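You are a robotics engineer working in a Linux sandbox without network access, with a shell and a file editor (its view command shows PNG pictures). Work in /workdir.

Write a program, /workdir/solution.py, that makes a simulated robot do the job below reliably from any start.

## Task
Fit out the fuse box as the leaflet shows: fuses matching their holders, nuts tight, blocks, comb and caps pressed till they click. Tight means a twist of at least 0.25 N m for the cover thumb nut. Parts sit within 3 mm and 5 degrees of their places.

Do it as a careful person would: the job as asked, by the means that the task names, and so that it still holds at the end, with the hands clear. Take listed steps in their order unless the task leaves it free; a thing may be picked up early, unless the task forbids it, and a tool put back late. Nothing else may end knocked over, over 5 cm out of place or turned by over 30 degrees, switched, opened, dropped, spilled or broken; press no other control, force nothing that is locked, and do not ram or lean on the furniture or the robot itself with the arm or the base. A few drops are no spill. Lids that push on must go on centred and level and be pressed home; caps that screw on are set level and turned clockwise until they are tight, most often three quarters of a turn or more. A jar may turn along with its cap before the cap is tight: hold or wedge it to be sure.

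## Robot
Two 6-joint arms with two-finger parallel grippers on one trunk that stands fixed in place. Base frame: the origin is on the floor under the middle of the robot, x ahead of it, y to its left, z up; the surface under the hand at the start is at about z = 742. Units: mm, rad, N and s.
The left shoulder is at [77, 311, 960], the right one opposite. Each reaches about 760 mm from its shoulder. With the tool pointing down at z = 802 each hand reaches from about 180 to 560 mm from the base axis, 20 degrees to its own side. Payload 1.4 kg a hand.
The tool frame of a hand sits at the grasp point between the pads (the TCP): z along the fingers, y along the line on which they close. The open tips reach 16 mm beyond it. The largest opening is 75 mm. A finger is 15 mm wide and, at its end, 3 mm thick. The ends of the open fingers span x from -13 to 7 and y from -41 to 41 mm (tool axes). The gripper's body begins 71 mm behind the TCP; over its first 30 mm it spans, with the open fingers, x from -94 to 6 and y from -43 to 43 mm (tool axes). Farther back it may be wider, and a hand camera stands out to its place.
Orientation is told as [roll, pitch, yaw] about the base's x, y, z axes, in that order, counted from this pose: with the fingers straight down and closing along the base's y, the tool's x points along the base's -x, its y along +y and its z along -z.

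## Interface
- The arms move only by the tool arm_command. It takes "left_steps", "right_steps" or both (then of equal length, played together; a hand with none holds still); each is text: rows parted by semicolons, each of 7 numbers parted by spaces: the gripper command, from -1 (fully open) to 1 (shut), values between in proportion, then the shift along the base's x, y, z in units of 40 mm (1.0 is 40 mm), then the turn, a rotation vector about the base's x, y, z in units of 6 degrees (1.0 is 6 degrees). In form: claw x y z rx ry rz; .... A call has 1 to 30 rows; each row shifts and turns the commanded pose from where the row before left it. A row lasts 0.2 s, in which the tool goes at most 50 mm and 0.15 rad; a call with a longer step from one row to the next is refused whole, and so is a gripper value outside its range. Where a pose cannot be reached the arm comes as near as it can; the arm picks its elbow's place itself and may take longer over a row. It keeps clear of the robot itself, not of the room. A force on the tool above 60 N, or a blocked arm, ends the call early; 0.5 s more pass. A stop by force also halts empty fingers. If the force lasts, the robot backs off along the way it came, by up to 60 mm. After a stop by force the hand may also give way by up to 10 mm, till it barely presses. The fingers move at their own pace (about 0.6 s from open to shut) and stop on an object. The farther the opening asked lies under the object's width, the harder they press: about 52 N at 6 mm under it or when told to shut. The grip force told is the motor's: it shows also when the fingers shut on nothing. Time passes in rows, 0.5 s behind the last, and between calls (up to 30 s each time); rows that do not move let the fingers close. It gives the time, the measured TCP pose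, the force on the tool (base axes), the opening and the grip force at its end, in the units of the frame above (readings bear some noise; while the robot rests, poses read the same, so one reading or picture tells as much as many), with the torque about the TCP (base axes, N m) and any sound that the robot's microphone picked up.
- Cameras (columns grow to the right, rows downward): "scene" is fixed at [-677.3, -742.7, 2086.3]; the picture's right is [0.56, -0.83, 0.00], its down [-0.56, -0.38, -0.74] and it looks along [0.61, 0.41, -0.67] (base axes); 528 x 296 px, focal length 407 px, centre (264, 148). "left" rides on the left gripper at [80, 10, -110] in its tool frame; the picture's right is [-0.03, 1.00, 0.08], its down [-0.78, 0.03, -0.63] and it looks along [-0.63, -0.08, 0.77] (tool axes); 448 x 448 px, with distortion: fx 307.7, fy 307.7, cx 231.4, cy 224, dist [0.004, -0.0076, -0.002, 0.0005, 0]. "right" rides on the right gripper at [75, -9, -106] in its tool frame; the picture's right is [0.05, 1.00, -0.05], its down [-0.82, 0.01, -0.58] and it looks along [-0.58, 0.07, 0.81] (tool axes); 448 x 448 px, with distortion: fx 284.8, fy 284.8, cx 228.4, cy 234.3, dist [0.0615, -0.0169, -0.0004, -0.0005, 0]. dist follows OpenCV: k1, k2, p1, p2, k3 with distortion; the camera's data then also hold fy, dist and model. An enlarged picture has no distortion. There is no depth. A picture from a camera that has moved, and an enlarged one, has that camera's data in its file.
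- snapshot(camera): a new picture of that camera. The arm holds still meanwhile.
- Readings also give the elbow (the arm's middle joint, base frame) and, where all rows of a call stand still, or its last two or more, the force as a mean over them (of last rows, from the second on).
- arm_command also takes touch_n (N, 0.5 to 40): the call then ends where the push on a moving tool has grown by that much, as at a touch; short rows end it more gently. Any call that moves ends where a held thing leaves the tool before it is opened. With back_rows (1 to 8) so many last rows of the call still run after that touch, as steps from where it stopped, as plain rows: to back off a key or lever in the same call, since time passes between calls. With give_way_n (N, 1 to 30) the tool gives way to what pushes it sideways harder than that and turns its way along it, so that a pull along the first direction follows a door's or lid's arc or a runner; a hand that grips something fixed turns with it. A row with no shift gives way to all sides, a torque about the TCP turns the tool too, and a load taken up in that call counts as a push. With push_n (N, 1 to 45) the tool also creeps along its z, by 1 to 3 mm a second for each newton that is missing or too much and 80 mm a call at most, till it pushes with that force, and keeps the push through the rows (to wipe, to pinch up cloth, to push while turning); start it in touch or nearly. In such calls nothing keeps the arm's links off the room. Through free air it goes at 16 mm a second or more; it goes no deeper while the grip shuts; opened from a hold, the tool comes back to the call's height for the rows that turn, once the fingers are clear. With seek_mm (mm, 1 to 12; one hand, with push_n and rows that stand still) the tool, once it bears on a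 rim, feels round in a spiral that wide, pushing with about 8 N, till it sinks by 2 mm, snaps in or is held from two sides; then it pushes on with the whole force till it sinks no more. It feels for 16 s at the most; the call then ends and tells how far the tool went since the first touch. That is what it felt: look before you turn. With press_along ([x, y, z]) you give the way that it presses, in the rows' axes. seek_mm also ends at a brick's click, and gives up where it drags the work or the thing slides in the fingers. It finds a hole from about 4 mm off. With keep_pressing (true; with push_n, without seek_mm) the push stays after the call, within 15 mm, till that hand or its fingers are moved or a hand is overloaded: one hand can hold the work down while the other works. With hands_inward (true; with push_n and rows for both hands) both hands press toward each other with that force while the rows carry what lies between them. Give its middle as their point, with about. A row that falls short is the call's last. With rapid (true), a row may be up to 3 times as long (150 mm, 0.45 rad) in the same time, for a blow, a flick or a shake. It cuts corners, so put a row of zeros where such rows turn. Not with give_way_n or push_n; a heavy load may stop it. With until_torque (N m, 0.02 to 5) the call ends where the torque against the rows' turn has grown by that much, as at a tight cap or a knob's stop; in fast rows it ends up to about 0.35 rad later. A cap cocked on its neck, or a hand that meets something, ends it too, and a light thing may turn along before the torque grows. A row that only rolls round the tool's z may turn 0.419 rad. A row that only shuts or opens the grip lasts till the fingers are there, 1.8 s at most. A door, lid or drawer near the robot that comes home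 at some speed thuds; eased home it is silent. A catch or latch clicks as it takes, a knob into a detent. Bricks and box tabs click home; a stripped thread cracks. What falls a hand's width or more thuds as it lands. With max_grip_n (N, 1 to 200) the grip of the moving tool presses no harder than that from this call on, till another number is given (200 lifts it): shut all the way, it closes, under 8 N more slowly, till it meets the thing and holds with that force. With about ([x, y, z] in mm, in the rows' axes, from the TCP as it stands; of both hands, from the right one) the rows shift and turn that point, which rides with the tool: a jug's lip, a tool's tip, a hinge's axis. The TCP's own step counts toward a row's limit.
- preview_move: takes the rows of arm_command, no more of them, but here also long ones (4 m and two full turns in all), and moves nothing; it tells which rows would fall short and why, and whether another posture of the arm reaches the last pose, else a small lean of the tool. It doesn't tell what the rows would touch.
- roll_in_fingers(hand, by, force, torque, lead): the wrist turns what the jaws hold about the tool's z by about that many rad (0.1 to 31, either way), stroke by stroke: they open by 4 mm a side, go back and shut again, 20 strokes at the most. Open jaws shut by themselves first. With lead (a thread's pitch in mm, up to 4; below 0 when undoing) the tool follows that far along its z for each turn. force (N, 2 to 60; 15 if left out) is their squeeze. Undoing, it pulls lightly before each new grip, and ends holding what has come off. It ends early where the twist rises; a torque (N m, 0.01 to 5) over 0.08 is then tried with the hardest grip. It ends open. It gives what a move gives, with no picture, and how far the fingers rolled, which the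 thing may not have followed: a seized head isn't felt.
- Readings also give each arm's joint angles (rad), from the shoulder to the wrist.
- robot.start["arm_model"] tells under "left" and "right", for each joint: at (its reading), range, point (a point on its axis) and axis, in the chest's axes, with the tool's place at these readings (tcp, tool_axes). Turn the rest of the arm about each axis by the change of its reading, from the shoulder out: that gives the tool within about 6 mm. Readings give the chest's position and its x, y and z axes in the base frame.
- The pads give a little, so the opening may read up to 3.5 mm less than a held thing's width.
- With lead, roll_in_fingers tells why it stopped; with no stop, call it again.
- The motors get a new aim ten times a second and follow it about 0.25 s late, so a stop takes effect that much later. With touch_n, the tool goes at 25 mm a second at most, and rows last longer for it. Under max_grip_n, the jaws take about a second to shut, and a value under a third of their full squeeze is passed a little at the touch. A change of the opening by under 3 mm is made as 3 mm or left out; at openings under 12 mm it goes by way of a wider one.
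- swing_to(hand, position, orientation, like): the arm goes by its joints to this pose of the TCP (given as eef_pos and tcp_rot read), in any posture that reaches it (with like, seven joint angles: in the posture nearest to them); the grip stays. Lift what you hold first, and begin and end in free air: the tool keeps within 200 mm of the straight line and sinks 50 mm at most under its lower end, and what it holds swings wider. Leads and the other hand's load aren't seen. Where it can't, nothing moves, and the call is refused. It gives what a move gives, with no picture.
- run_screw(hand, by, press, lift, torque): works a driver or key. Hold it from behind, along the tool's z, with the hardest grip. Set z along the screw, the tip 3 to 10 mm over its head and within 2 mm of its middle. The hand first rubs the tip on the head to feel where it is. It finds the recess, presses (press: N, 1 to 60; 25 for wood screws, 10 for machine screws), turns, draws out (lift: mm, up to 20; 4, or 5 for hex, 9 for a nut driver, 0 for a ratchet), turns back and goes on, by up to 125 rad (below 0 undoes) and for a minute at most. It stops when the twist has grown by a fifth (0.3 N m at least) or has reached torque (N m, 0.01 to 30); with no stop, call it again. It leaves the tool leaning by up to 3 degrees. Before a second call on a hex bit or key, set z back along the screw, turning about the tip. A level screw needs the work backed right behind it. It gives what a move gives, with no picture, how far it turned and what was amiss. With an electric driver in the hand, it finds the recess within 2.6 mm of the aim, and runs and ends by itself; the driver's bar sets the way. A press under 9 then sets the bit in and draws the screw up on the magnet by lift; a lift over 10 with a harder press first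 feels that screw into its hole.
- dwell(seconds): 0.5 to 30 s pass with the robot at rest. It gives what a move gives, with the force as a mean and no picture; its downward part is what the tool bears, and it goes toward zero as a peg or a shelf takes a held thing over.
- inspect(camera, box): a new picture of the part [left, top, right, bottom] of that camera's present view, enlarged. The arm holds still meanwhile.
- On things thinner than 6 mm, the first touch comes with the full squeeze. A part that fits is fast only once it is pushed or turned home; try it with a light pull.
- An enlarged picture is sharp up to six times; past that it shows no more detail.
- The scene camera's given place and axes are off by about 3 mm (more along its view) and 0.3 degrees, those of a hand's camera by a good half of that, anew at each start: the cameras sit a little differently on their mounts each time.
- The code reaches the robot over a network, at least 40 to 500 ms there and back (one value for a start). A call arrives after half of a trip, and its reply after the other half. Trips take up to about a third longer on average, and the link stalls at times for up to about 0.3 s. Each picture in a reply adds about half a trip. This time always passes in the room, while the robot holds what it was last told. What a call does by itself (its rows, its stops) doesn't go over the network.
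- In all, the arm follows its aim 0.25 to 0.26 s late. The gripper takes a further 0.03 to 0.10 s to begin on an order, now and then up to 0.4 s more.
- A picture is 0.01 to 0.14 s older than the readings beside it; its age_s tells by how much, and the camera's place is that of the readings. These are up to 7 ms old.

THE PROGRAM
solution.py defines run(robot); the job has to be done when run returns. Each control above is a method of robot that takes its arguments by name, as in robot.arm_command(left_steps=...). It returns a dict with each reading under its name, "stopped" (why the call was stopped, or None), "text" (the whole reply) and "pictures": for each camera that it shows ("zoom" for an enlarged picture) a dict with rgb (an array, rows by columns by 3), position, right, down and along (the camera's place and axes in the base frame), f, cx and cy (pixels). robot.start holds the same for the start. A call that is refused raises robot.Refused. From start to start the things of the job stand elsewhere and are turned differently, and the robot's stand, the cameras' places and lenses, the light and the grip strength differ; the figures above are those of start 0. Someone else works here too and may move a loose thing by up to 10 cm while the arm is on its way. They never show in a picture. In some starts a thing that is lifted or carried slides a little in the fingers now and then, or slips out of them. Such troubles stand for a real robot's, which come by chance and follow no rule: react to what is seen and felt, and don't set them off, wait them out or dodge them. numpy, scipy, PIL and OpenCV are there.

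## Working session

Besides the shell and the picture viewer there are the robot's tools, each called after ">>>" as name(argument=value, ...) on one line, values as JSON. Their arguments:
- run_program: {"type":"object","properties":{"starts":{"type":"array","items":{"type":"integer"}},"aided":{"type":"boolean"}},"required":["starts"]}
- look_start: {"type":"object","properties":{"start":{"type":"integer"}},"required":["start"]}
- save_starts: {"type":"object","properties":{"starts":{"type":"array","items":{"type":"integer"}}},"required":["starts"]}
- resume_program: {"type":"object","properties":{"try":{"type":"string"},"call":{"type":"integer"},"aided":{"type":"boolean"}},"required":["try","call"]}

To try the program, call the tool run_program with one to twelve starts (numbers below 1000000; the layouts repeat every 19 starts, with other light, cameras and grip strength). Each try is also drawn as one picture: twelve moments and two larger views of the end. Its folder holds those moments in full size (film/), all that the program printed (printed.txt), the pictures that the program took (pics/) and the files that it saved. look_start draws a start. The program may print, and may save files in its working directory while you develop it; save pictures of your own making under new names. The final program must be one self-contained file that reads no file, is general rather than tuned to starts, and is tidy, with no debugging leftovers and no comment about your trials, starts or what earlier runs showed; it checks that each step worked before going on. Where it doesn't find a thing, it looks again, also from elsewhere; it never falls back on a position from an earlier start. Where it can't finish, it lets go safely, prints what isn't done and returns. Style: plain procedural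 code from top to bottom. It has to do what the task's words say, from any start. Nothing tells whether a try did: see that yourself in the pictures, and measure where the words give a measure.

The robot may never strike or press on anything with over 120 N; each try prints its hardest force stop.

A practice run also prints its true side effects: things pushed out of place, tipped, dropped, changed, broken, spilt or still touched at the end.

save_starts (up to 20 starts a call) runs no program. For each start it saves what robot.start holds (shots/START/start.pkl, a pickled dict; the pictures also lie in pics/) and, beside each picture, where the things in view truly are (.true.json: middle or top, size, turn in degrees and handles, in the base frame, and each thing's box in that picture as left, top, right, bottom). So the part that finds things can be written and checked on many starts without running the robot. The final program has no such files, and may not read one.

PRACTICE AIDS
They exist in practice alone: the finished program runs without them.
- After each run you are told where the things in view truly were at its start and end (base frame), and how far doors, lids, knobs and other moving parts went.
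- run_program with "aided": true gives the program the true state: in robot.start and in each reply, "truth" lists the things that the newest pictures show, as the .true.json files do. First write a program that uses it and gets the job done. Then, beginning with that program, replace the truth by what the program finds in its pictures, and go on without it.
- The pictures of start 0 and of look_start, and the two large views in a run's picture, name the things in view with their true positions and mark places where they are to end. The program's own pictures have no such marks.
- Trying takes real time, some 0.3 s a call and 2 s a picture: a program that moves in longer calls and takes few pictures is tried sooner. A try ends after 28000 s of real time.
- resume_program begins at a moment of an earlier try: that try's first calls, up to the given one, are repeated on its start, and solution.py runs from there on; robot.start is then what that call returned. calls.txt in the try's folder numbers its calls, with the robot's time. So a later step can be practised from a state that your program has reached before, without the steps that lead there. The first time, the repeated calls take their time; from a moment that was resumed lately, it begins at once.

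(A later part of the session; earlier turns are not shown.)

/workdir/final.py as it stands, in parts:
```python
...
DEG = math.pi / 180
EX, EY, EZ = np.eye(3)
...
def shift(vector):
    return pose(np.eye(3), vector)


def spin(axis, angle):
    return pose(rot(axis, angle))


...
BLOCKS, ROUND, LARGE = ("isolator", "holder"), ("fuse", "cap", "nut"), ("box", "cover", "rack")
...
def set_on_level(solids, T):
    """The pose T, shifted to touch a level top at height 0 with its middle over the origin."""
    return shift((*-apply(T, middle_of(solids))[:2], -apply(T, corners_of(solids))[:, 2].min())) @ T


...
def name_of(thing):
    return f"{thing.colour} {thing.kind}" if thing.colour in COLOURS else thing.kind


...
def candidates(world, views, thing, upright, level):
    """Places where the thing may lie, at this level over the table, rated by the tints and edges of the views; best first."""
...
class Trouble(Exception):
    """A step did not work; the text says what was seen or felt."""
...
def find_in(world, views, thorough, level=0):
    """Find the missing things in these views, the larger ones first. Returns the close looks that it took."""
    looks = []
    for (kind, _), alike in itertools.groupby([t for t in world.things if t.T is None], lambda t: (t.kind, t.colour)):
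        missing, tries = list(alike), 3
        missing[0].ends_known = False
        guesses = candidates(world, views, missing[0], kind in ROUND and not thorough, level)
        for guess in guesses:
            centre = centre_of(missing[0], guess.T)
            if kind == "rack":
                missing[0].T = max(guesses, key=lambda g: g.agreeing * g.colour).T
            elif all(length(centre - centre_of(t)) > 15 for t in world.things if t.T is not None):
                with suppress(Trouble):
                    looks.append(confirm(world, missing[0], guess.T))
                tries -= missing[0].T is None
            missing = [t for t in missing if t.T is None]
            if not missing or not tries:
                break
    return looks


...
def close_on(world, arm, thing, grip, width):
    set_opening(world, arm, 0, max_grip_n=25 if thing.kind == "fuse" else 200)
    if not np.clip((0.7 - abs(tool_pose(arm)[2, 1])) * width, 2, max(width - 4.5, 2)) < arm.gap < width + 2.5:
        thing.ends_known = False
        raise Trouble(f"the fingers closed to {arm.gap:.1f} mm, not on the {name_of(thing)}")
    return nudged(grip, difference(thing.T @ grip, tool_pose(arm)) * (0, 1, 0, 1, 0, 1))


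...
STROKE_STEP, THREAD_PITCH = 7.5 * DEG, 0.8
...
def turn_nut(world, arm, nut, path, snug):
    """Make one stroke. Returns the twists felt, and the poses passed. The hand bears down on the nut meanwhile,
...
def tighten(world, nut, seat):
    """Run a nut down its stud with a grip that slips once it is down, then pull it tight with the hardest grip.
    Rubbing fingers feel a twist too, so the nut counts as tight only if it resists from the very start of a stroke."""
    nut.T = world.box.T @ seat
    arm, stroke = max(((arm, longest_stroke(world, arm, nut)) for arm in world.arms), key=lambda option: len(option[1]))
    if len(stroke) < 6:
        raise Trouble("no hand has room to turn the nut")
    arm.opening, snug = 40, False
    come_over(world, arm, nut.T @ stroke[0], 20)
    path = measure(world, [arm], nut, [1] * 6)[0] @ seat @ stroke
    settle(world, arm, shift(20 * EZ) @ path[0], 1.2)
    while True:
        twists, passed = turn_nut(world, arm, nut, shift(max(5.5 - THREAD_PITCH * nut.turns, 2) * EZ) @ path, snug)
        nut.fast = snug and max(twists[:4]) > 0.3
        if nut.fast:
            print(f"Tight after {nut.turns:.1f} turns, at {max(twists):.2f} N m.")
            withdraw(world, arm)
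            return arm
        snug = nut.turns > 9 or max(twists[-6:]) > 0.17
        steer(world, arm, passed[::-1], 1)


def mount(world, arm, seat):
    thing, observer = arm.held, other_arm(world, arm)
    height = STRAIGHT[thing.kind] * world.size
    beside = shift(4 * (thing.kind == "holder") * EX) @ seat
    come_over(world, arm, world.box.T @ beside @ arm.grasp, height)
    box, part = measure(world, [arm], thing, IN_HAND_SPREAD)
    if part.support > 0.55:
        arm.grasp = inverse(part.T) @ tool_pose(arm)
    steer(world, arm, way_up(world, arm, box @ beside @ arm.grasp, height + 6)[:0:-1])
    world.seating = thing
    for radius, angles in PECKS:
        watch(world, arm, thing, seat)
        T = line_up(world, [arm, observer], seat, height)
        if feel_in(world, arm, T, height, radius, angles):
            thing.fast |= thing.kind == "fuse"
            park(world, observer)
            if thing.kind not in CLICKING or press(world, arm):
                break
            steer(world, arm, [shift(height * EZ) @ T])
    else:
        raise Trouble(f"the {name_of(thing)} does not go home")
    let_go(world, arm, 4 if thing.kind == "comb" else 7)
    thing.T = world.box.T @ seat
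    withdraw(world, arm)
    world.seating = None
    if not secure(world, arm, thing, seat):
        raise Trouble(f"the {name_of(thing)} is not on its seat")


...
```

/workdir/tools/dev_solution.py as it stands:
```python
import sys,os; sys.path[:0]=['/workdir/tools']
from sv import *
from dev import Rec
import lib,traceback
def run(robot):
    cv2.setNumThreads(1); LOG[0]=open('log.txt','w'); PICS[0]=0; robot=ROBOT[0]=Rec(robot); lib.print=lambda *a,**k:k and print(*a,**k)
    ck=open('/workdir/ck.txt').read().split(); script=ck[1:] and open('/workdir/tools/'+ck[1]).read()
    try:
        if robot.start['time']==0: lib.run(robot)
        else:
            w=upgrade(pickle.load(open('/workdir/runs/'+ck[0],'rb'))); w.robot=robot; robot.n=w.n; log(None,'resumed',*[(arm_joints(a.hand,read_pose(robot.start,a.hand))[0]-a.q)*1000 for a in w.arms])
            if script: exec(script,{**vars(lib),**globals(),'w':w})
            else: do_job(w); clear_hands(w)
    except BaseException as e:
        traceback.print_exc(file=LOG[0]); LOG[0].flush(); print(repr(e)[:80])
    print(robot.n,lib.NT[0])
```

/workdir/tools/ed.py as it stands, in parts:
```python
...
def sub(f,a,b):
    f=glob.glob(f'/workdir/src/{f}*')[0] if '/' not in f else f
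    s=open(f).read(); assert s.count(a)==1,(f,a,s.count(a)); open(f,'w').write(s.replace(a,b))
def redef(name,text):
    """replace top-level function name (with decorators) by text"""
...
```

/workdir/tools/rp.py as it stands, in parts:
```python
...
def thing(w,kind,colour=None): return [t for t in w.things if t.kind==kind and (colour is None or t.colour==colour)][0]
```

```bash
cd /workdir; cat src/e_calib.py | sed -n 95,177p; echo -----; cat src/g_room.py | sed -n 1,110p
```

```text
    """The rail's holes repeat, so a fit of the box may be some holes off: try to both sides."""
    return max((fit_edges(views, solids_of(box), T @ shift(20 * k * box.size * EX), others, spread, (5, 2))
                for k in range(-holes, holes + 1)), key=lambda fit: fit.support)


def first_sightings(world, looks, thing):
    """Find a large thing while the cameras' places are still rough: the sightings that agree best with each other."""
    solids, found = solids_of(thing), []
    for look in looks:
        guesses = [g for rest in range(len(resting_poses(thing.kind, solids)))
                   for g in colour_search(look[:1], thing, rest, world.table_z, 2)]
        for guess in sorted(guesses, key=lambda g: -g.colour)[:2]:
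            if guess.colour > 0.4:
                fit = fit_edges(look[:1], solids, guess.T, [], (3, 3, 5, 8, 8, 15), (10, 6, 3, 2))
                if thing.kind == "box":
                    fit = fit_along_rail(look[:1], thing, fit.T, [], (3, 3, 3, 4, 4, 8), 3)
                found.append(Record(look=look, fit=fit, rest=guess.rest, score=guess.colour * fit.support ** 2))

    def agreeing(lead):
        return [f for f in found if f.rest == lead.rest and f.fit.support > 0.45
                and length(f.fit.T[:3, 3] - lead.fit.T[:3, 3]) < 70
                and min(length(difference(f.fit.T, T)[:3]) for T in (lead.fit.T, lead.fit.T @ HALF_TURN)) < 15 * DEG]

    group = max(map(agreeing, found), key=lambda g: sum(f.score ** 2 for f in g), default=[])
    if group:
        lead = max(group, key=lambda f: f.score)
        thing.T = laid_flat(world, thing, lead.fit.T)
    for f in group:
        if length(difference(f.fit.T, thing.T)[:3]) > 90 * DEG:
            signs = np.tile(np.diag(HALF_TURN)[:3], 2)
            f.fit.T, f.fit.information = f.fit.T @ HALF_TURN, f.fit.information * np.outer(signs, signs)
    return [sighting(f.look, thing, f.fit) for f in group]


def laid_flat(world, thing, T):
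    """The pose nearest to T in which the thing rests on the table."""
    upward = T[:3, np.abs(T[2, :3]).argmax()]
    T = pose(rot(np.cross(upward * np.sign(upward[2]), EZ)), centre_of(thing, T)) @ shift(-centre_of(thing, T)) @ T
    return shift((world.table_z - apply(T, corners_of(solids_of(thing)))[:, 2].min()) * EZ) @ T


def further_sightings(world, looks, thing):
    sightings, solids = [], solids_of(thing)
    for look in looks:
        seen = apply(inverse(look[0].camera), centre_of(thing))
        if length(seen) < 560 and seen[2] > 0.5 * length(seen):
            fit = fit_edges(look, solids, thing.T, bodies_of(world, thing), (2, 2, 2, 5, 5, 8), (4, 1.5))
            if fit.support > 0.45 and fit.seen > 50:
                sightings.append(sighting(look, thing, fit))
    return sightings


def update_cameras(looks):
    for view in itertools.chain(*looks):
        view.camera = true_camera(view.arm, view.arm.errors, view.q)


# ---------------------------------------------------------------------------
# Finding things with calibrated cameras
# ---------------------------------------------------------------------------
def without(view, bodies):
    """The view with the tints of these bodies hidden."""
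    covered = outline_mask(view, [(solids, inverse(view.camera) @ T) for solids, T in bodies], 1)
    return Record(**{**vars(view), "tints": np.where(covered, np.uint8(HIDDEN), view.tints)})


def candidates(world, views, thing, upright, level):
    """Places where the thing may lie, at this level over the table, rated by the tints and edges of the views; best first."""
    solids, found, large = solids_of(thing), [], thing.kind in LARGE
    known = [(solids_of(t), t.T) for t in world.things if t.T is not None and not (level and t.kind in LARGE)]
    views = [without(view, known) for view in views[::3 if large else 1]]
    for rest in range(1 if upright else len(resting_poses(thing.kind, solids))):
        found += colour_search(views, thing, rest, world.table_z + level, 5 + len(views) // 2 if upright else 5)
    if level:
        heights = surroundings(world)[TIGHT]
        found = [guess for guess in found if abs(headroom(heights, apply(guess.T, outline_points(thing)))) < 9]
    for guess in found:
        spread = (5, 5, 8, 10, 10, 3) if level else (0.2, 0.2, 8, 10, 10, 0.3)
        fit = max((fit_edges(guess.views[:4], solids, guess.T, bodies_of(world), spread, reaches)
                   for reaches in ((7, 4, 2), (16, 10, 5, 2))[:1 + large]), key=lambda fit: fit.support)
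        guess.T, guess.agreeing, guess.score = fit.T, fit.support * fit.seen, fit.support * math.sqrt(guess.colour)
        guess.support = fit.support  # dev
    return sorted((f for f in found if f.score > (0.3 if level else 0.15)), key=lambda f: -f.score)
-----


# ---------------------------------------------------------------------------
# Room to move: height maps of all that stands about, against balls that cover a hand and its arm
# ---------------------------------------------------------------------------
MAP_CORNER, MAP_SIZE = np.array([-200, -1000]), np.array([1300, 2000])
TIGHT, EASY, HAND_BALL, ARM_BALL = 1, 4, 11, 45
ROBOT_BODY = [cuboid((-150, 179), 650, (0, 934), "black"), rod(0, 0, 90, (0, 2000), "black"),
              rod(60, 300, 60, (0, 1010), "black"), rod(60, -300, 60, (0, 1010), "black")]
UNEXPLORED = [cuboid((150, 1100), 900, (0, 860), "black"), cuboid((700, 1100), 900, (0, 1050), "black")]
TUCKED, FOLDED = np.array([[0.0, 1.4, 1.3], [-0.7, 2.0, 1.4]])


def height_maps(floor, bodies):
    """For each size of ball: the least height of its centre, in tenths of a mm, over each square mm."""
    slabs = []
    for solids, T in bodies:
        for s in solids:
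            corners = apply(T, s.corners)
            low, high = corners[:, 2].min(), corners[:, 2].max()
            if s.paint == "paper":
                foot, ridge = corners[corners[:, 2] < low + 50], corners[corners[:, 2] > high - 50]
                slabs += [(low + (t + 0.02) * (high - low), (foot[:, None] * (1 - t) + ridge * t).reshape(-1, 3))
                          for t in np.arange(0, 1, 0.02)]
            else:
                slabs.append((high, corners))
    maps = {radius: np.full(MAP_SIZE[::-1], 10 * (floor + (TIGHT if radius == EASY else radius)), np.int16)
            for radius in (TIGHT, EASY, HAND_BALL, ARM_BALL)}
    for top, corners in sorted(slabs, key=lambda slab: slab[0]):
        outline = cv2.convexHull((16 * (corners[:, :2] - MAP_CORNER)).astype(np.int32))
        for radius, heights in maps.items():
            level = int(10 * (top + (TIGHT if radius == EASY else radius)))
            cv2.fillConvexPoly(heights, outline, level, shift=4)
            cv2.polylines(heights, [outline], True, level, max(2 * radius - 2, 1), shift=4)
    return maps


def surroundings(world, but=None, also=()):
    return height_maps(world.table_z, [*bodies_of(world, but), *also, (ROBOT_BODY + world.unexplored, np.eye(4))])


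def headroom(heights, centres):
    at = (centres[..., :2] - MAP_CORNER + 0.5).astype(int).clip(0, MAP_SIZE - 1)
    return (centres[..., 2] - 0.1 * heights[at[..., 1], at[..., 0]]).min(-1)


def spaced(low, high, step):
    return np.linspace(low, high, math.ceil(length(np.atleast_1d(np.subtract(high, low))) / step) + 1)


def finger_back(z):
    """How far a finger reaches along the tool's -x at this level; it tapers to its end."""
    return np.interp(z, (-55, -25, 0, 16), (-92, -50, -25, -5))


@functools.lru_cache(None)
def gripper_balls(opening):
    """Points on the ends of the fingers, and the centres of larger balls for the rest of the gripper."""
    def fingers(levels, inset, step):
        return [(x, side * (opening / 2 + y), z) for z in levels for side in (-1, 1)
                for x in spaced(finger_back(z) + inset, 6.5 - inset, step)
                for y in (inset, np.interp(z, (-45, -15, 16), (23, 8.5, 3)) - inset)]

    body = list(itertools.product(spaced(-88, 0, 18), spaced(-37, 37, 19), (-77, -97)))
    return np.array(fingers((16, 12, 7, 1, -6, -14), 0, 7)), np.array(fingers((-25, -39, -53, -66), 6, 17) + body)


def hand_balls(arm, opening):
    tips, body = gripper_balls(round(opening))
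    camera = apply(arm.mount, list(itertools.product((-8, 8), (-8, 8), (-18, -2))))
    return tips, np.concatenate([body, camera, spaced(camera.mean(0), (0, 0, -125), 15)])


def arm_balls(arm, q):
    T, points, axes = arm_chain(arm.hand, q)
    elbow, hinge, wrist = np.moveaxis(points[..., 2:5, :], -2, 0)
    return np.stack([*np.linspace(elbow, hinge, 7), (hinge + wrist) / 2, wrist, wrist + 72 * axes[..., 4, :],
                     apply(T, (-44, 0, -130))], -2)


def arm_cloud(arm):
    """An arm as a searchable cloud of balls of the hand's size."""
    shell = (ARM_BALL - HAND_BALL) * unit(list(itertools.product((-1, 0, 1), repeat=3)))
    hand = apply(tool_pose(arm), np.concatenate(hand_balls(arm, arm.gap)))
    shoulder, elbow = arm_chain(arm.hand, arm.q)[1][1:3]
    balls = np.concatenate([spaced(shoulder, elbow, 30), arm_balls(arm, arm.q)])
    return cKDTree(np.concatenate([hand, elbow + 2.3 * shell, (balls[:, None] + shell).reshape(-1, 3)]))


def outline_points(thing, step=10):
    return np.concatenate([spaced(edge[0], edge[1], step) for s in solids_of(thing) for edge in s.edges[:40]])


def load_of(arm):
    return apply(inverse(arm.grasp), outline_points(arm.held)) if arm.held else None


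def clearance(arm, q, opening, maps, tip_ball=TIGHT, cloud=None, load=None):
    """How far (mm) the arm keeps clear of everything at each joint setting. A load is points in the tool's frame."""
    T = true_tool(arm.hand, arm.errors, q)
    tips, body = hand_balls(arm, opening)
    tips = tips if load is None else np.concatenate([tips, load])
    room = np.full(q.shape[:-1], 100.0)
    for centres, radius in ((apply(T, tips), tip_ball), (apply(T, body), HAND_BALL), (arm_balls(arm, q), ARM_BALL)):
        room = np.minimum(room, headroom(maps[radius], centres))
        if cloud:
            room = np.minimum(room, cloud.query(centres, distance_upper_bound=radius + 45)[0].min(-1) - radius - HAND_BALL)
    return room
```

```bash
cd /workdir; cat src/f_move.py; for s in 437 438 431 440; do echo == $s; ls runs/054_start$s | head; cat runs/054_start$s/printed.txt | head -60; done
```

```text
# ---------------------------------------------------------------------------
# Moving and looking
# ---------------------------------------------------------------------------
FULL_OPENING, PAD_Z = 75.0, 10.0
# With the elbow bent less than this (rad), the readings tell the hand's place only roughly
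STRETCHED = 0.95
# A command that is turned farther than this from the tool's pose makes the arm count as blocked
MOST_LEAD = 28 * DEG


class Trouble(Exception):
    """A step did not work; the text says what was seen or felt."""


def listen(world, reply):
    """A click while a part is being seated tells that it is home, a pop that it has come off again."""
    if world.seating and world.seating.kind in CLICKING:
        clicked = "click" in reply["text"] or "snap" in reply["text"]
        world.seating.fast = (world.seating.fast or clicked) and "pop" not in reply["text"]


def take_in(world, reply):
    for arm in world.arms:
        arm.q = arm_joints(arm.hand, read_pose(reply, arm.hand))[0]
        arm.gap = reply[arm.hand + "_finger_gap"]
        arm.force = np.array(reply.get(arm.hand + "_mean force", reply[arm.hand + "_contact_force"]))
        arm.torque = np.array(reply[arm.hand + "_ft_torque"])
        if arm.held:
            arm.held.T = tool_pose(arm) @ inverse(arm.grasp)
            arm.held.last_seen = centre_of(arm.held)
    log_reply(reply)
    listen(world, reply)


def other_arm(world, arm):
    return world.arms[arm is world.arms[0]]


def tool_pose(arm):
    return true_tool(arm.hand, arm.errors, arm.q)


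def joint_path(hand, start, end, pace=1.0):
    """The joints after each row of an even move; pace 1 is as fast as rows may go."""
    poses = arm_chain(hand, np.linspace(start, end, 21))[0]
    steps = difference(poses[:-1], poses[1:])
    rows = 20 * max(length(steps[:, :3]).max() / 0.145, length(steps[:, 3:]).max() / 45) / pace
    return list(np.linspace(start, end, int(rows) + 2)[1:])


def play(world, arm, stops, pace=1.0, still=0, **options):
    """Command the arm through these joint settings, with the fingers told to go to arm.opening."""
    path = [arm.command]
    for q in stops:
        path += joint_path(arm.hand, path[-1], np.clip(q, JOINT_LOW + 0.005, JOINT_HIGH - 0.005), pace)
    path += path[-1:] * still
    for first in range(0, len(path) - 1, 30):
        part = np.array(path[first:first + 31])
        T = arm_chain(arm.hand, part)[0]
        rows = np.column_stack([np.full(len(T) - 1, 1 - 2 * arm.opening / FULL_OPENING), np.diff(T[:, :3, 3], axis=0) / 40,
                                rotvec(T[1:, :3, :3] @ T[:-1, :3, :3].swapaxes(1, 2)) / (6 * DEG)])
        text = ";".join(" ".join(f"{value:.5f}" for value in row) for row in rows)
        reply = world.robot.arm_command(**{arm.hand + "_steps": text}, **options)
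        take_in(world, reply)
        arm.command = part[-1]
        if reply["stopped"] or "out of reach" in reply["text"]:
            take_in(world, world.robot.dwell(seconds=1))
            arm.command, arm.bias = arm.q, 0.0
            raise Trouble(reply["stopped"] or "the arm did not get there")


def spring_leads(arm, T):
    """How far the joints' commands must run ahead per newton that the pads exert, and how far that turns the command."""
    _, points, axes = arm_chain(arm.hand, arm_joints(arm.hand, T)[0])
    leads = 1e-3 * np.cross(axes, apply(T, [PAD_Z * EZ]) - points) / JOINT_STIFFNESS[:, None]
    return leads, axes.swapaxes(-1, -2) @ leads


def push_lead(arm, T, push):
    """The lead for a push down. It slants a little where the command would else turn too far."""
    leads, turns = spring_leads(arm, T)
    excess = max(push - MOST_LEAD / length(turns[:, 2]), 0) * turns[:, 2]
    return leads @ np.append(np.linalg.pinv(turns[:, :2]) @ excess, -push)


def steer(world, arm, poses, pace=0.3, push=0.0, **options):
    """Lead the tool through these poses. The command runs ahead by what the joints' friction holds back."""
    q, room = joints_for(arm, np.array(poses))
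    if not len(room) or room.min() < 0:
        raise Trouble(f"that is out of the {arm.hand} arm's reach")
    lag = JOINT_LAG * np.clip(np.diff([arm.q, *q], axis=0) / 0.002, -1, 1)
    play(world, arm, q + arm.bias + ([push_lead(arm, T, push) for T in poses] if push else lag), pace, **options)


def settle(world, arm, T, tolerance, tries=6, point=PAD_Z * EZ):
    """Bring the tool to T in free air, till this point of it is no more than the tolerance off sideways.
    A stretched arm comes to rest less surely, so less is made of each reading."""
    goal = joints_for(arm, T)[0]
    gain = 0.8 if goal[2] > STRETCHED - 0.15 else 0.5
    for k in range(tries):
        off, command = apply(tool_pose(arm), point) - apply(T, point), arm.command + gain * (goal - arm.q)
        if length(off * (1, 1, 0.4)) < tolerance and length(difference(tool_pose(arm), T)[:3]) < 0.02:
            break
        if k == 0 and np.abs(goal - arm.q).max() > 0.02:
            steer(world, arm, [T])
        elif length(difference(*arm_chain(arm.hand, np.array([arm.q, command]))[0])[3:]) < 20:
            play(world, arm, [command], 0.3)
        else:
            break
        lead = arm.command - arm.q
        arm.bias = np.clip(arm.bias, lead - 1.4 * JOINT_LAG, lead + 1.4 * JOINT_LAG)
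    world.settled.append((k, round(float(length(off * (1, 1, 0.4))), 1)))  # dev


def set_opening(world, arm, opening, **options):
    arm.opening = min(max(opening, 0.0), FULL_OPENING)
    play(world, arm, [], still=2, **options)


def hand_body(arm):
    """What a hand hides from the other hand's camera."""
    x, y, z = arm.mount[:3, 3]
    behind = [rod(-44, 0, 42, (-215, -100), "black", 0), cuboid((0, x + 25), (y - 20, y + 20), (z - 35, z + 15), "black", 0)]
    return gripper_shape(round(arm.gap)) + behind, tool_pose(arm)


def picture(world, arm, box=(0, 0, 448, 448)):
    reply = world.robot.inspect(camera=arm.hand, box=[int(v) for v in box])
    listen(world, reply)
    shot = reply["pictures"]["zoom"]
    camera, (solids, T) = true_camera(arm, arm.errors, arm.q), hand_body(other_arm(world, arm))
    riders = [(gripper_shape(round(arm.gap)), inverse(tool_pose(arm)) @ camera), (solids, inverse(T) @ camera)]
    return Record(image=cv2.GaussianBlur(shot["rgb"], (0, 0), 0.7), f=shot["f"], arm=arm, q=arm.q,
                  centre=np.array([shot["cx"], shot["cy"]]) - 0.5, camera=camera,
                  riders=[(solids, inverse(P)) for solids, P in riders if unit(inverse(P)[:3, 3])[2] > 0.5])


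def close_up(world, arm, points, margin=10):
    """An enlarged picture of these points, with a margin in mm."""
    seen = apply(inverse(true_camera(arm, arm.errors, arm.q)), points)
    at = project(arm.lens, seen).clip(0, 448)
    side = np.clip(np.ptp(at, axis=0).max() + 2 * margin * arm.lens.f / max(seen[:, 2].mean(), 50), 90, 448)
    corner = np.clip((at.min(0) + at.max(0) - side) / 2, 0, 448 - side).astype(int)
    return picture(world, arm, (*corner, *(corner + int(side))))


def new_world(robot):
    world = Record(robot=robot, arms=[], things=[], table_z=740.0, size=1.0, seating=None, unexplored=UNEXPLORED, reserved=[])
    for hand in HANDS:
        shot = robot.start["pictures"][hand]
        u, _, v = np.linalg.svd(np.stack([shot["right"], shot["down"], shot["along"]], 1))
        start = read_pose(robot.start, hand)
        world.arms.append(Record(
            hand=hand, errors=np.zeros(len(ERROR_SPREAD)), mount=inverse(start) @ pose(u @ v, shot["position"]),
            lens=Record(f=shot["f"], centre=np.array([shot["cx"], shot["cy"]])),
            command=arm_joints(hand, start)[0], bias=0.0, opening=FULL_OPENING, held=None))
    kit = ([("box", None), ("leaflet", None), ("cover", None), ("rack", None)] + [("holder", c) for c in COLOURS]
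           + [("isolator", None), ("comb", None)] + [("fuse", c) for c in COLOURS] + [("cap", None)] * 4 + [("nut", None)] * 2)
    world.things = [Record(kind=kind, colour=colour, size=1.0, T=None, ends_known=False, last_seen=np.zeros(3),
                           grips_tried=[], turns=0, fast=False, seat=None, number=k) for k, (kind, colour) in enumerate(kit)]
    world.box, world.leaflet = world.things[:2]
    world.settled = []  # dev
    take_in(world, robot.start)
    return world
== 437
calls.txt
film.png
printed.txt
solution.py
Trying again: no hand reaches the cap
Trying again: no hand reaches the cap
Trying again: no hand reaches the cap
Trying again: no hand reaches the cap
Trying again: no hand reaches the cap
Trying again: no hand reaches the cap
Trying again: no hand reaches the cap
Trying again: no hand reaches the cap
Trying again: no hand reaches the cap
Stopped: no hand reaches the cap
Not fitted: cover, blue holder, red holder, green holder, yellow holder, isolator, comb, blue fuse, red fuse, green fuse, yellow fuse, cap, cap, cap, cap, nut, nut
== 438
calls.txt
film.png
printed.txt
solution.py
Fitted: isolator
Fitted: blue holder
Fitted: red holder
Fitted: green holder
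Fitted: yellow holder
Trying again: stopped in row 1 (left hand): the held thing left the tool; the commanded pose is now the measured one
Trying again: the fingers closed to 0.0 mm, not on the comb
Trying again: the fingers closed to 2.8 mm, not on the comb
Trying again: the comb does not go home
Trying again: not found: comb
Trying again: not found: comb
Trying again: not found: comb
Trying again: not found: comb
Trying again: not found: comb
Stopped: not found: comb
Not fitted: cover, comb, blue fuse, red fuse, green fuse, yellow fuse, cap, cap, cap, cap, nut, nut
== 431
calls.txt
film.png
printed.txt
solution.py
Fitted: isolator
Fitted: blue holder
Fitted: red holder
Trying again: stopped in row 3 (left hand): the held thing left the tool; the commanded pose is now the measured one
Trying again: stopped in row 5 (right hand): the held thing left the tool; the commanded pose is now the measured one
Trying again: the green holder could not be brought to its seat
Fitted: green holder
Fitted: yellow holder
Fitted: comb
Fitted: cover
Tight after 6.5 turns, at 0.47 N m.
Fitted: nut
Tight after 6.4 turns, at 0.63 N m.
Fitted: nut
Fitted: blue fuse
Fitted: red fuse
Fitted: green fuse
Fitted: yellow fuse
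Fitted: cap
Fitted: cap
Fitted: cap
Fitted: cap
The fuse box is fitted out.
== 440
calls.txt
film.png
printed.txt
solution.py
Fitted: isolator
Fitted: blue holder
Fitted: red holder
Fitted: green holder
Fitted: yellow holder
Fitted: comb
Fitted: cover
Tight after 6.0 turns, at 0.34 N m.
Fitted: nut
Tight after 6.1 turns, at 0.46 N m.
Fitted: nut
Fitted: blue fuse
Fitted: red fuse
Fitted: green fuse
Fitted: yellow fuse
Fitted: cap
Fitted: cap
Trying again: that is out of the right arm's reach
Fitted: cap
Fitted: cap
The fuse box is fitted out.
```

```bash
cd /workdir; diff -rq src src_053 | grep -v pycache; cat tools/ed.py; grep -h "comb.*examine" runs/04[6-9]_*/log.txt runs/051_*/log.txt | head -60 | cut -c1-140
```

```text
import glob
def sub(f,a,b):
    f=glob.glob(f'/workdir/src/{f}*')[0] if '/' not in f else f
    s=open(f).read(); assert s.count(a)==1,(f,a,s.count(a)); open(f,'w').write(s.replace(a,b))
def redef(name,text):
    """replace top-level function name (with decorators) by text"""
    import ast
    for f in glob.glob('/workdir/src/*.py'):
        s=open(f).read(); L=s.split('\n')
        for n in ast.parse(s).body:
            if isinstance(n,ast.FunctionDef) and n.name==name:
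                a=min([n.lineno]+[d.lineno for d in n.decorator_list])-1
                new=text.strip('\n').split('\n') if text.strip() else []
                open(f,'w').write('\n'.join(L[:a]+new+L[n.end_lineno+(0 if new else 2):])); return
    raise KeyError(name)
137 comb examine .75 [704 248 749] [1.5 0.8 -0.9] .57 flat #7
313 comb examine .70 [704 248 748] [1.2 2.8 -0.7] .49 flat #36
338 comb examine .72 [706 250 750] [9.1 -2.4 -2.0] .30 flat #39
367 comb examine .74 [721 161 748] [0.6 0.2 -1.1] .50 flat #40
387 comb examine .76 [712 125 748] [-0.7 -3.0 -1.0] .54 flat #41
390 comb examine .76 [711 122 748] [1.3 3.7 -0.1] .37 flat #42
412 comb examine .84 [402 532 748] [-0.6 -1.7 -0.4] .58 flat #46
907 comb examine .69 [402 531 748] [-0.5 -2.4 1.0] .38 flat #118
139 comb examine .71 [327 125 742] [-0.7 -0.7 -0.7] .40 flat #7
716 comb examine .82 [329 123 742] [1.6 1.8 -0.9] .60 flat #85
137 comb examine .75 [778 377 745] [-0.9 2.5 -1.9] .53 flat #7
139 comb examine .76 [414 411 745] [-0.6 2.6 0.2] .40 flat #7
648 comb examine .76 [414 411 745] [1.0 -0.7 -1.2] .25 flat #78
666 comb examine .87 [270 -1.0 745] [-0.1 -0.3 0.2] .41 flat #81
669 comb examine .78 [270 -1.3 745] [1.1 -0.4 0.8] .57 flat #82
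137 comb examine .79 [710 166 743] [2.8 2.9 -0.5] .55 flat #7
241 comb examine .74 [714 164 741] [1.4 2.2 -1.0] .50 flat #23
278 comb examine .84 [678 183 741] [-0.1 -2.1 -1.3] .72 flat #26
281 comb examine .78 [678 181 741] [0.9 2.5 -0.9] .43 flat #27
305 comb examine .73 [400 420 741] [1.6 2.5 -0.4] .47 flat #31
651 comb examine .83 [401 422 741] [-0.9 1.5 -0.8] .59 flat #80
667 comb examine .89 [280 79 741] [-0.9 -0.4 0.0] .53 flat #83
669 comb examine .88 [279 79 741] [-1.5 -1.8 0.1] .61 flat #84
139 comb examine .87 [278 203 747] [0.3 0.6 -0.1] .61 flat #7
847 comb examine .78 [276 201 746] [1.0 -1.2 0.4] .54 flat #109
139 comb examine .66 [768 292 744] [1.7 4.3 -0.5] .33 flat #7
408 comb examine .72 [769 335 743] [-0.2 -1.8 -0.1] .41 flat #40
426 comb examine .56 [742 326 743] [1.4 -3.2 -0.4] .23 flat #41
137 comb examine .75 [683 292 745] [0.5 3.0 -0.5] .33 flat #7
241 comb examine .01 [684 288 746] [-4.3 1.1 -0.2] .00 flat #23
247 comb examine .77 [744 357 746] [0.1 0.1 -1.3] .43 flat #24
274 comb examine .77 [682 356 746] [-0.4 -0.6 -1.3] .40 flat #25
277 comb examine .74 [681 355 746] [-0.5 -2.2 -1.1] .51 flat #26
299 comb examine .78 [471 481 746] [-0.1 2.3 -1.4] .46 flat #30
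672 comb examine .80 [471 483 746] [-0.4 -1.5 0.6] .59 flat #79
137 comb examine .73 [759 338 750] [-2.0 1.9 -0.7] .44 flat #7
303 comb examine .69 [739 343 749] [1.4 -3.1 -2.4] .38 flat #27
329 comb examine .69 [723 379 749] [1.0 -2.9 -1.7] .31 flat #28
334 comb examine .77 [724 377 749] [0.3 0.6 -1.1] .63 flat #29
358 comb examine .68 [306 -290 749] [-4.3 -4.0 0.7] .62 flat #33
779 comb examine .00 [301 -294 749] [0.0 0.0 -0.0] .00 flat #89
785 comb examine .86 [224 -328 749] [1.1 -0.4 -1.2] .54 flat #90
787 comb examine .87 [225 -328 749] [-0.1 -1.2 -0.7] .60 flat #91
805 comb examine .83 [299 -279 749] [-1.5 -2.1 -0.6] .56 flat #94
807 comb examine .80 [297 -281 749] [-1.1 0.1 -0.4] .44 flat #95
828 comb examine .79 [301 -281 749] [-3.6 0.2 -0.4] .58 flat #98
830 comb examine .81 [297 -280 749] [2.3 -0.0 -1.4] .65 flat #99
849 comb examine .83 [300 -281 749] [-1.0 0.2 -1.2] .47 flat #102
851 comb examine .85 [299 -281 749] [-1.5 1.5 -0.6] .53 flat #103
137 comb examine .60 [756 329 739] [0.7 0.6 -1.2] .44 flat #7
239 comb examine .60 [713 345 738] [0.0 -1.6 -1.2] .38 flat #19
242 comb examine .66 [713 343 738] [0.2 -0.8 -1.4] .50 flat #20
265 comb examine .66 [420 520 738] [0.3 1.5 -0.8] .52 flat #24
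666 comb examine .73 [420 521 738] [-1.4 -0.8 -0.9] .46 flat #82
137 comb examine .78 [655 12.3 741] [-0.8 0.3 0.2] .54 flat #7
246 comb examine .56 [654 6.1 743] [0.2 -1.2 -1.4] .27 flat #23
268 comb examine .67 [291 -420 743] [-4.8 -5.7 -0.5] .46 flat #27
607 comb examine .72 [286 -426 743] [0.1 0.3 -0.0] .54 flat #75
137 comb examine .62 [518 589 743] [-0.8 1.1 0.8] .12 flat #7
605 comb examine .76 [516 593 742] [1.4 -1.4 -0.1] .57 flat #74
```

```bash
cd /workdir; grep -n "resting_poses" src/*.py tools/*.py | cut -c1-200; cat tools/dry_rest.py; grep -n "def upgrade" -A22 tools/sv.py; cat v/cks3.txt
```

```text
src/b_shapes.py:138:def resting_poses(kind, solids):
src/d_find.py:82:    return probes_on(solids, resting_poses(kind, solids)[rest])
src/e_calib.py:104:        guesses = [g for rest in range(len(resting_poses(thing.kind, solids)))
src/e_calib.py:166:    for rest in range(1 if upright else len(resting_poses(thing.kind, solids))):
src/h_survey.py:75:        for rest in resting_poses(kind, shape(kind, None, thing.size)):
src/i_plan.py:154:    for rest in resting_poses(thing.kind, solids) if may_turn else ():
src/j_hands.py:124:    resting = [arm.rest, *resting_poses(thing.kind, solids)]
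tools/blackds.py:20:            for rest in resting_poses(kind,solids):
tools/dry_rest.py:10:    note_box(w,w.box.T); t.T=shift(free_spots(w,t,surroundings(w,t),[(400,-300)])[0])@spin(EZ,heading*DEG)@resting_poses(kind,solids_of(t))[r]
tools/dry_rest.py:16:    jobs=[(sys.argv[1],k,r,int(sys.argv[2])) for k in sys.argv[3:] or STRAIGHT for r in range(len(resting_poses(k,shape(k,'red'))))]
tools/t_band.py:15:        rest=resting_poses('fuse',sol)[int(lying)]
"""planner dry run for each kind in each resting pose"""
import sys; sys.path[:0]=['/workdir/tools']
from dry import *
def one(job):
    ck,kind,r,heading=job; OUT.clear(); w=upgrade(pickle.load(open(ck,'rb'))); w.reserved=[]; w.last=None; w.legs=0
    note_box(w,shift((490-w.box.T[0,3],0,0))@w.box.T); t0=time.time()
    for t,seat in steps_of(w):
        if t.kind==kind: break
        t.seat=seat
    note_box(w,w.box.T); t.T=shift(free_spots(w,t,surroundings(w,t),[(400,-300)])[0])@spin(EZ,heading*DEG)@resting_poses(kind,solids_of(t))[r]
    try: lib.deliver(w,t,seat)
    except Trouble as e: OUT.append('!!'+str(e))
    return f'{kind}{r} {time.time()-t0:.0f}s '+' '.join(OUT)[:70]
if __name__=='__main__':
    import multiprocessing; cv2.setNumThreads(1)
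    jobs=[(sys.argv[1],k,r,int(sys.argv[2])) for k in sys.argv[3:] or STRAIGHT for r in range(len(resting_poses(k,shape(k,'red'))))]
    for r in multiprocessing.Pool(2).imap(one,jobs): print(r,flush=True)
runs/043_start228/ck195.pkl
runs/043_start229/ck199.pkl
runs/043_start230/ck197.pkl
runs/043_start231/ck198.pkl
runs/043_start232/ck199.pkl
runs/043_start233/ck195.pkl
runs/043_start234/ck539.pkl
runs/043_start236/ck199.pkl
runs/043_start240/ck197.pkl
runs/044_start282/ck195.pkl
runs/043_start245/ck197.pkl
runs/043_start256/ck198.pkl
runs/044_start273/ck195.pkl
runs/044_start276/ck195.pkl
runs/044_start277/ck201.pkl
runs/044_start279/ck197.pkl
runs/044_start280/ck197.pkl
runs/044_start281/ck195.pkl
runs/042_start246/ck198.pkl
```

>>> save_starts(starts=[437])

```text
shots/437: start.pkl, pics/000_scene.true.json, pics/000_right.true.json, pics/000_left.true.json
```

```bash
cd /workdir; cmp final.py solution.py && echo same; cp final.py final_053.py; python3 - <<'E'
import sys; sys.path[:0]=['tools']
from ed import *
redef('resting_poses','''
def resting_poses(kind, solids, odd=False):
    """The ways a thing can lie on a level top. The usual one comes first, the odd ones, if asked for, last."""
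    turns = {"holder": [(EY, 90), (EY, 180), (EX, 90)], "isolator": [(EY, 90), (EX, 90)], "fuse": [(EY, 90)],
             "cap": [(EY, 90), (EY, 180)], "nut": [(EY, 90), (EY, 180)],
             "comb": [(EX, 90), (EX, -90)] + [(EX, 0), (EX, 180)] * odd}.get(kind, [])
    return [set_on_level(solids, spin(axis, angle * DEG)) for axis, angle in [(EZ, 0)] * (kind != "comb") + turns]
''')
sub('d_','resting_poses(kind, solids)[rest]','resting_poses(kind, solids, odd=True)[rest]')
sub('e_','def candidates(world, views, thing, upright, level):','def candidates(world, views, thing, thorough, level):')
sub('e_','''    for rest in range(1 if upright else len(resting_poses(thing.kind, solids))):''','''    upright = thing.kind in ROUND and not thorough
    for rest in range(1 if upright else len(resting_poses(thing.kind, solids, thorough))):''')
sub('h_','missing[0], kind in ROUND and not thorough, level)','missing[0], thorough, level)')
sub('k_','''    Rubbing fingers feel a twist too, so the nut counts as tight only if it resists from the very start of a stroke."""''',
'''    Rubbing fingers feel a twist too, so the nut counts as tight only if it resists from the very start of a stroke.
    If the fingers slip round it before the full twist is reached, they try twice more, lower down."""''')
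sub('k_','arm.opening, snug = 40, False','arm.opening, snug, slips = 40, False, 0')
sub('k_','''        twists, passed = turn_nut(world, arm, nut, shift(max(5.5 - THREAD_PITCH * nut.turns, 2) * EZ) @ path, snug)
        nut.fast = snug and max(twists[:4]) > 0.3
''','''        rise = max(5.5 - THREAD_PITCH * nut.turns, 2) - slips
        twists, passed = turn_nut(world, arm, nut, shift(rise * EZ) @ path, snug)
        if snug and max(twists[:4]) > 0.3:
            nut.fast, slips = max(twists) > 0.44 or slips == 2, slips + 1
''')
sub('k_','''    else:
        raise Trouble(f"the {name_of(thing)} does not go home")''','''    else:
        thing.ends_known = False
        raise Trouble(f"the {name_of(thing)} does not go home")''')
E
grep -n "ends_known" src/*.py | cut -c1-170
```

```text
same
src/f_move.py:161:    world.things = [Record(kind=kind, colour=colour, size=1.0, T=None, ends_known=False, last_seen=np.zeros(3),
src/h_survey.py:57:                thing.T, thing.ends_known = thing.T if printed > plain else thing.T @ HALF_TURN, True
src/h_survey.py:68:    thing.ends_known = abs(turned_round - as_found) > 0.2
src/h_survey.py:121:    elif thing.kind in BLOCKS and not thing.ends_known:
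src/h_survey.py:123:    elif thing.kind in ("comb", "cover") and not thing.ends_known:
src/h_survey.py:141:        missing[0].ends_known = False
src/j_hands.py:41:        thing.ends_known = False
src/j_hands.py:115:    if thing.T is not None and thing.kind in BLOCKS and not thing.ends_known:
src/k_mount.py:225:        thing.ends_known = False
src/l_job.py:31:    if seat is not None and (thing.kind not in BLOCKS or thing.ends_known or thing.T[2, 2] > 0.5):
```

```bash
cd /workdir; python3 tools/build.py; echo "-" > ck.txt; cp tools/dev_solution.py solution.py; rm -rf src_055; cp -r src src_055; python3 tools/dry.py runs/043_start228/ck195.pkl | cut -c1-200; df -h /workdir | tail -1
```

```text
lines 2335 undefined {'trouble'} unused set() long 0
undefined in persist {'trouble'}
undefined in run {'trouble'}
228 [545. -49.] 30 DRAGbox[545. -49.][-99.   6.]10z29o75.0x[-1.   0.1 -0.2] comL46s!60 iso:e89/5 com:(5.3) DRAGbox[446. -43.][103.  -6.]45z31o0x[ 0.4 -0.6  0.7]
/dev/vda        252G  3.9G   78G   5% /
```

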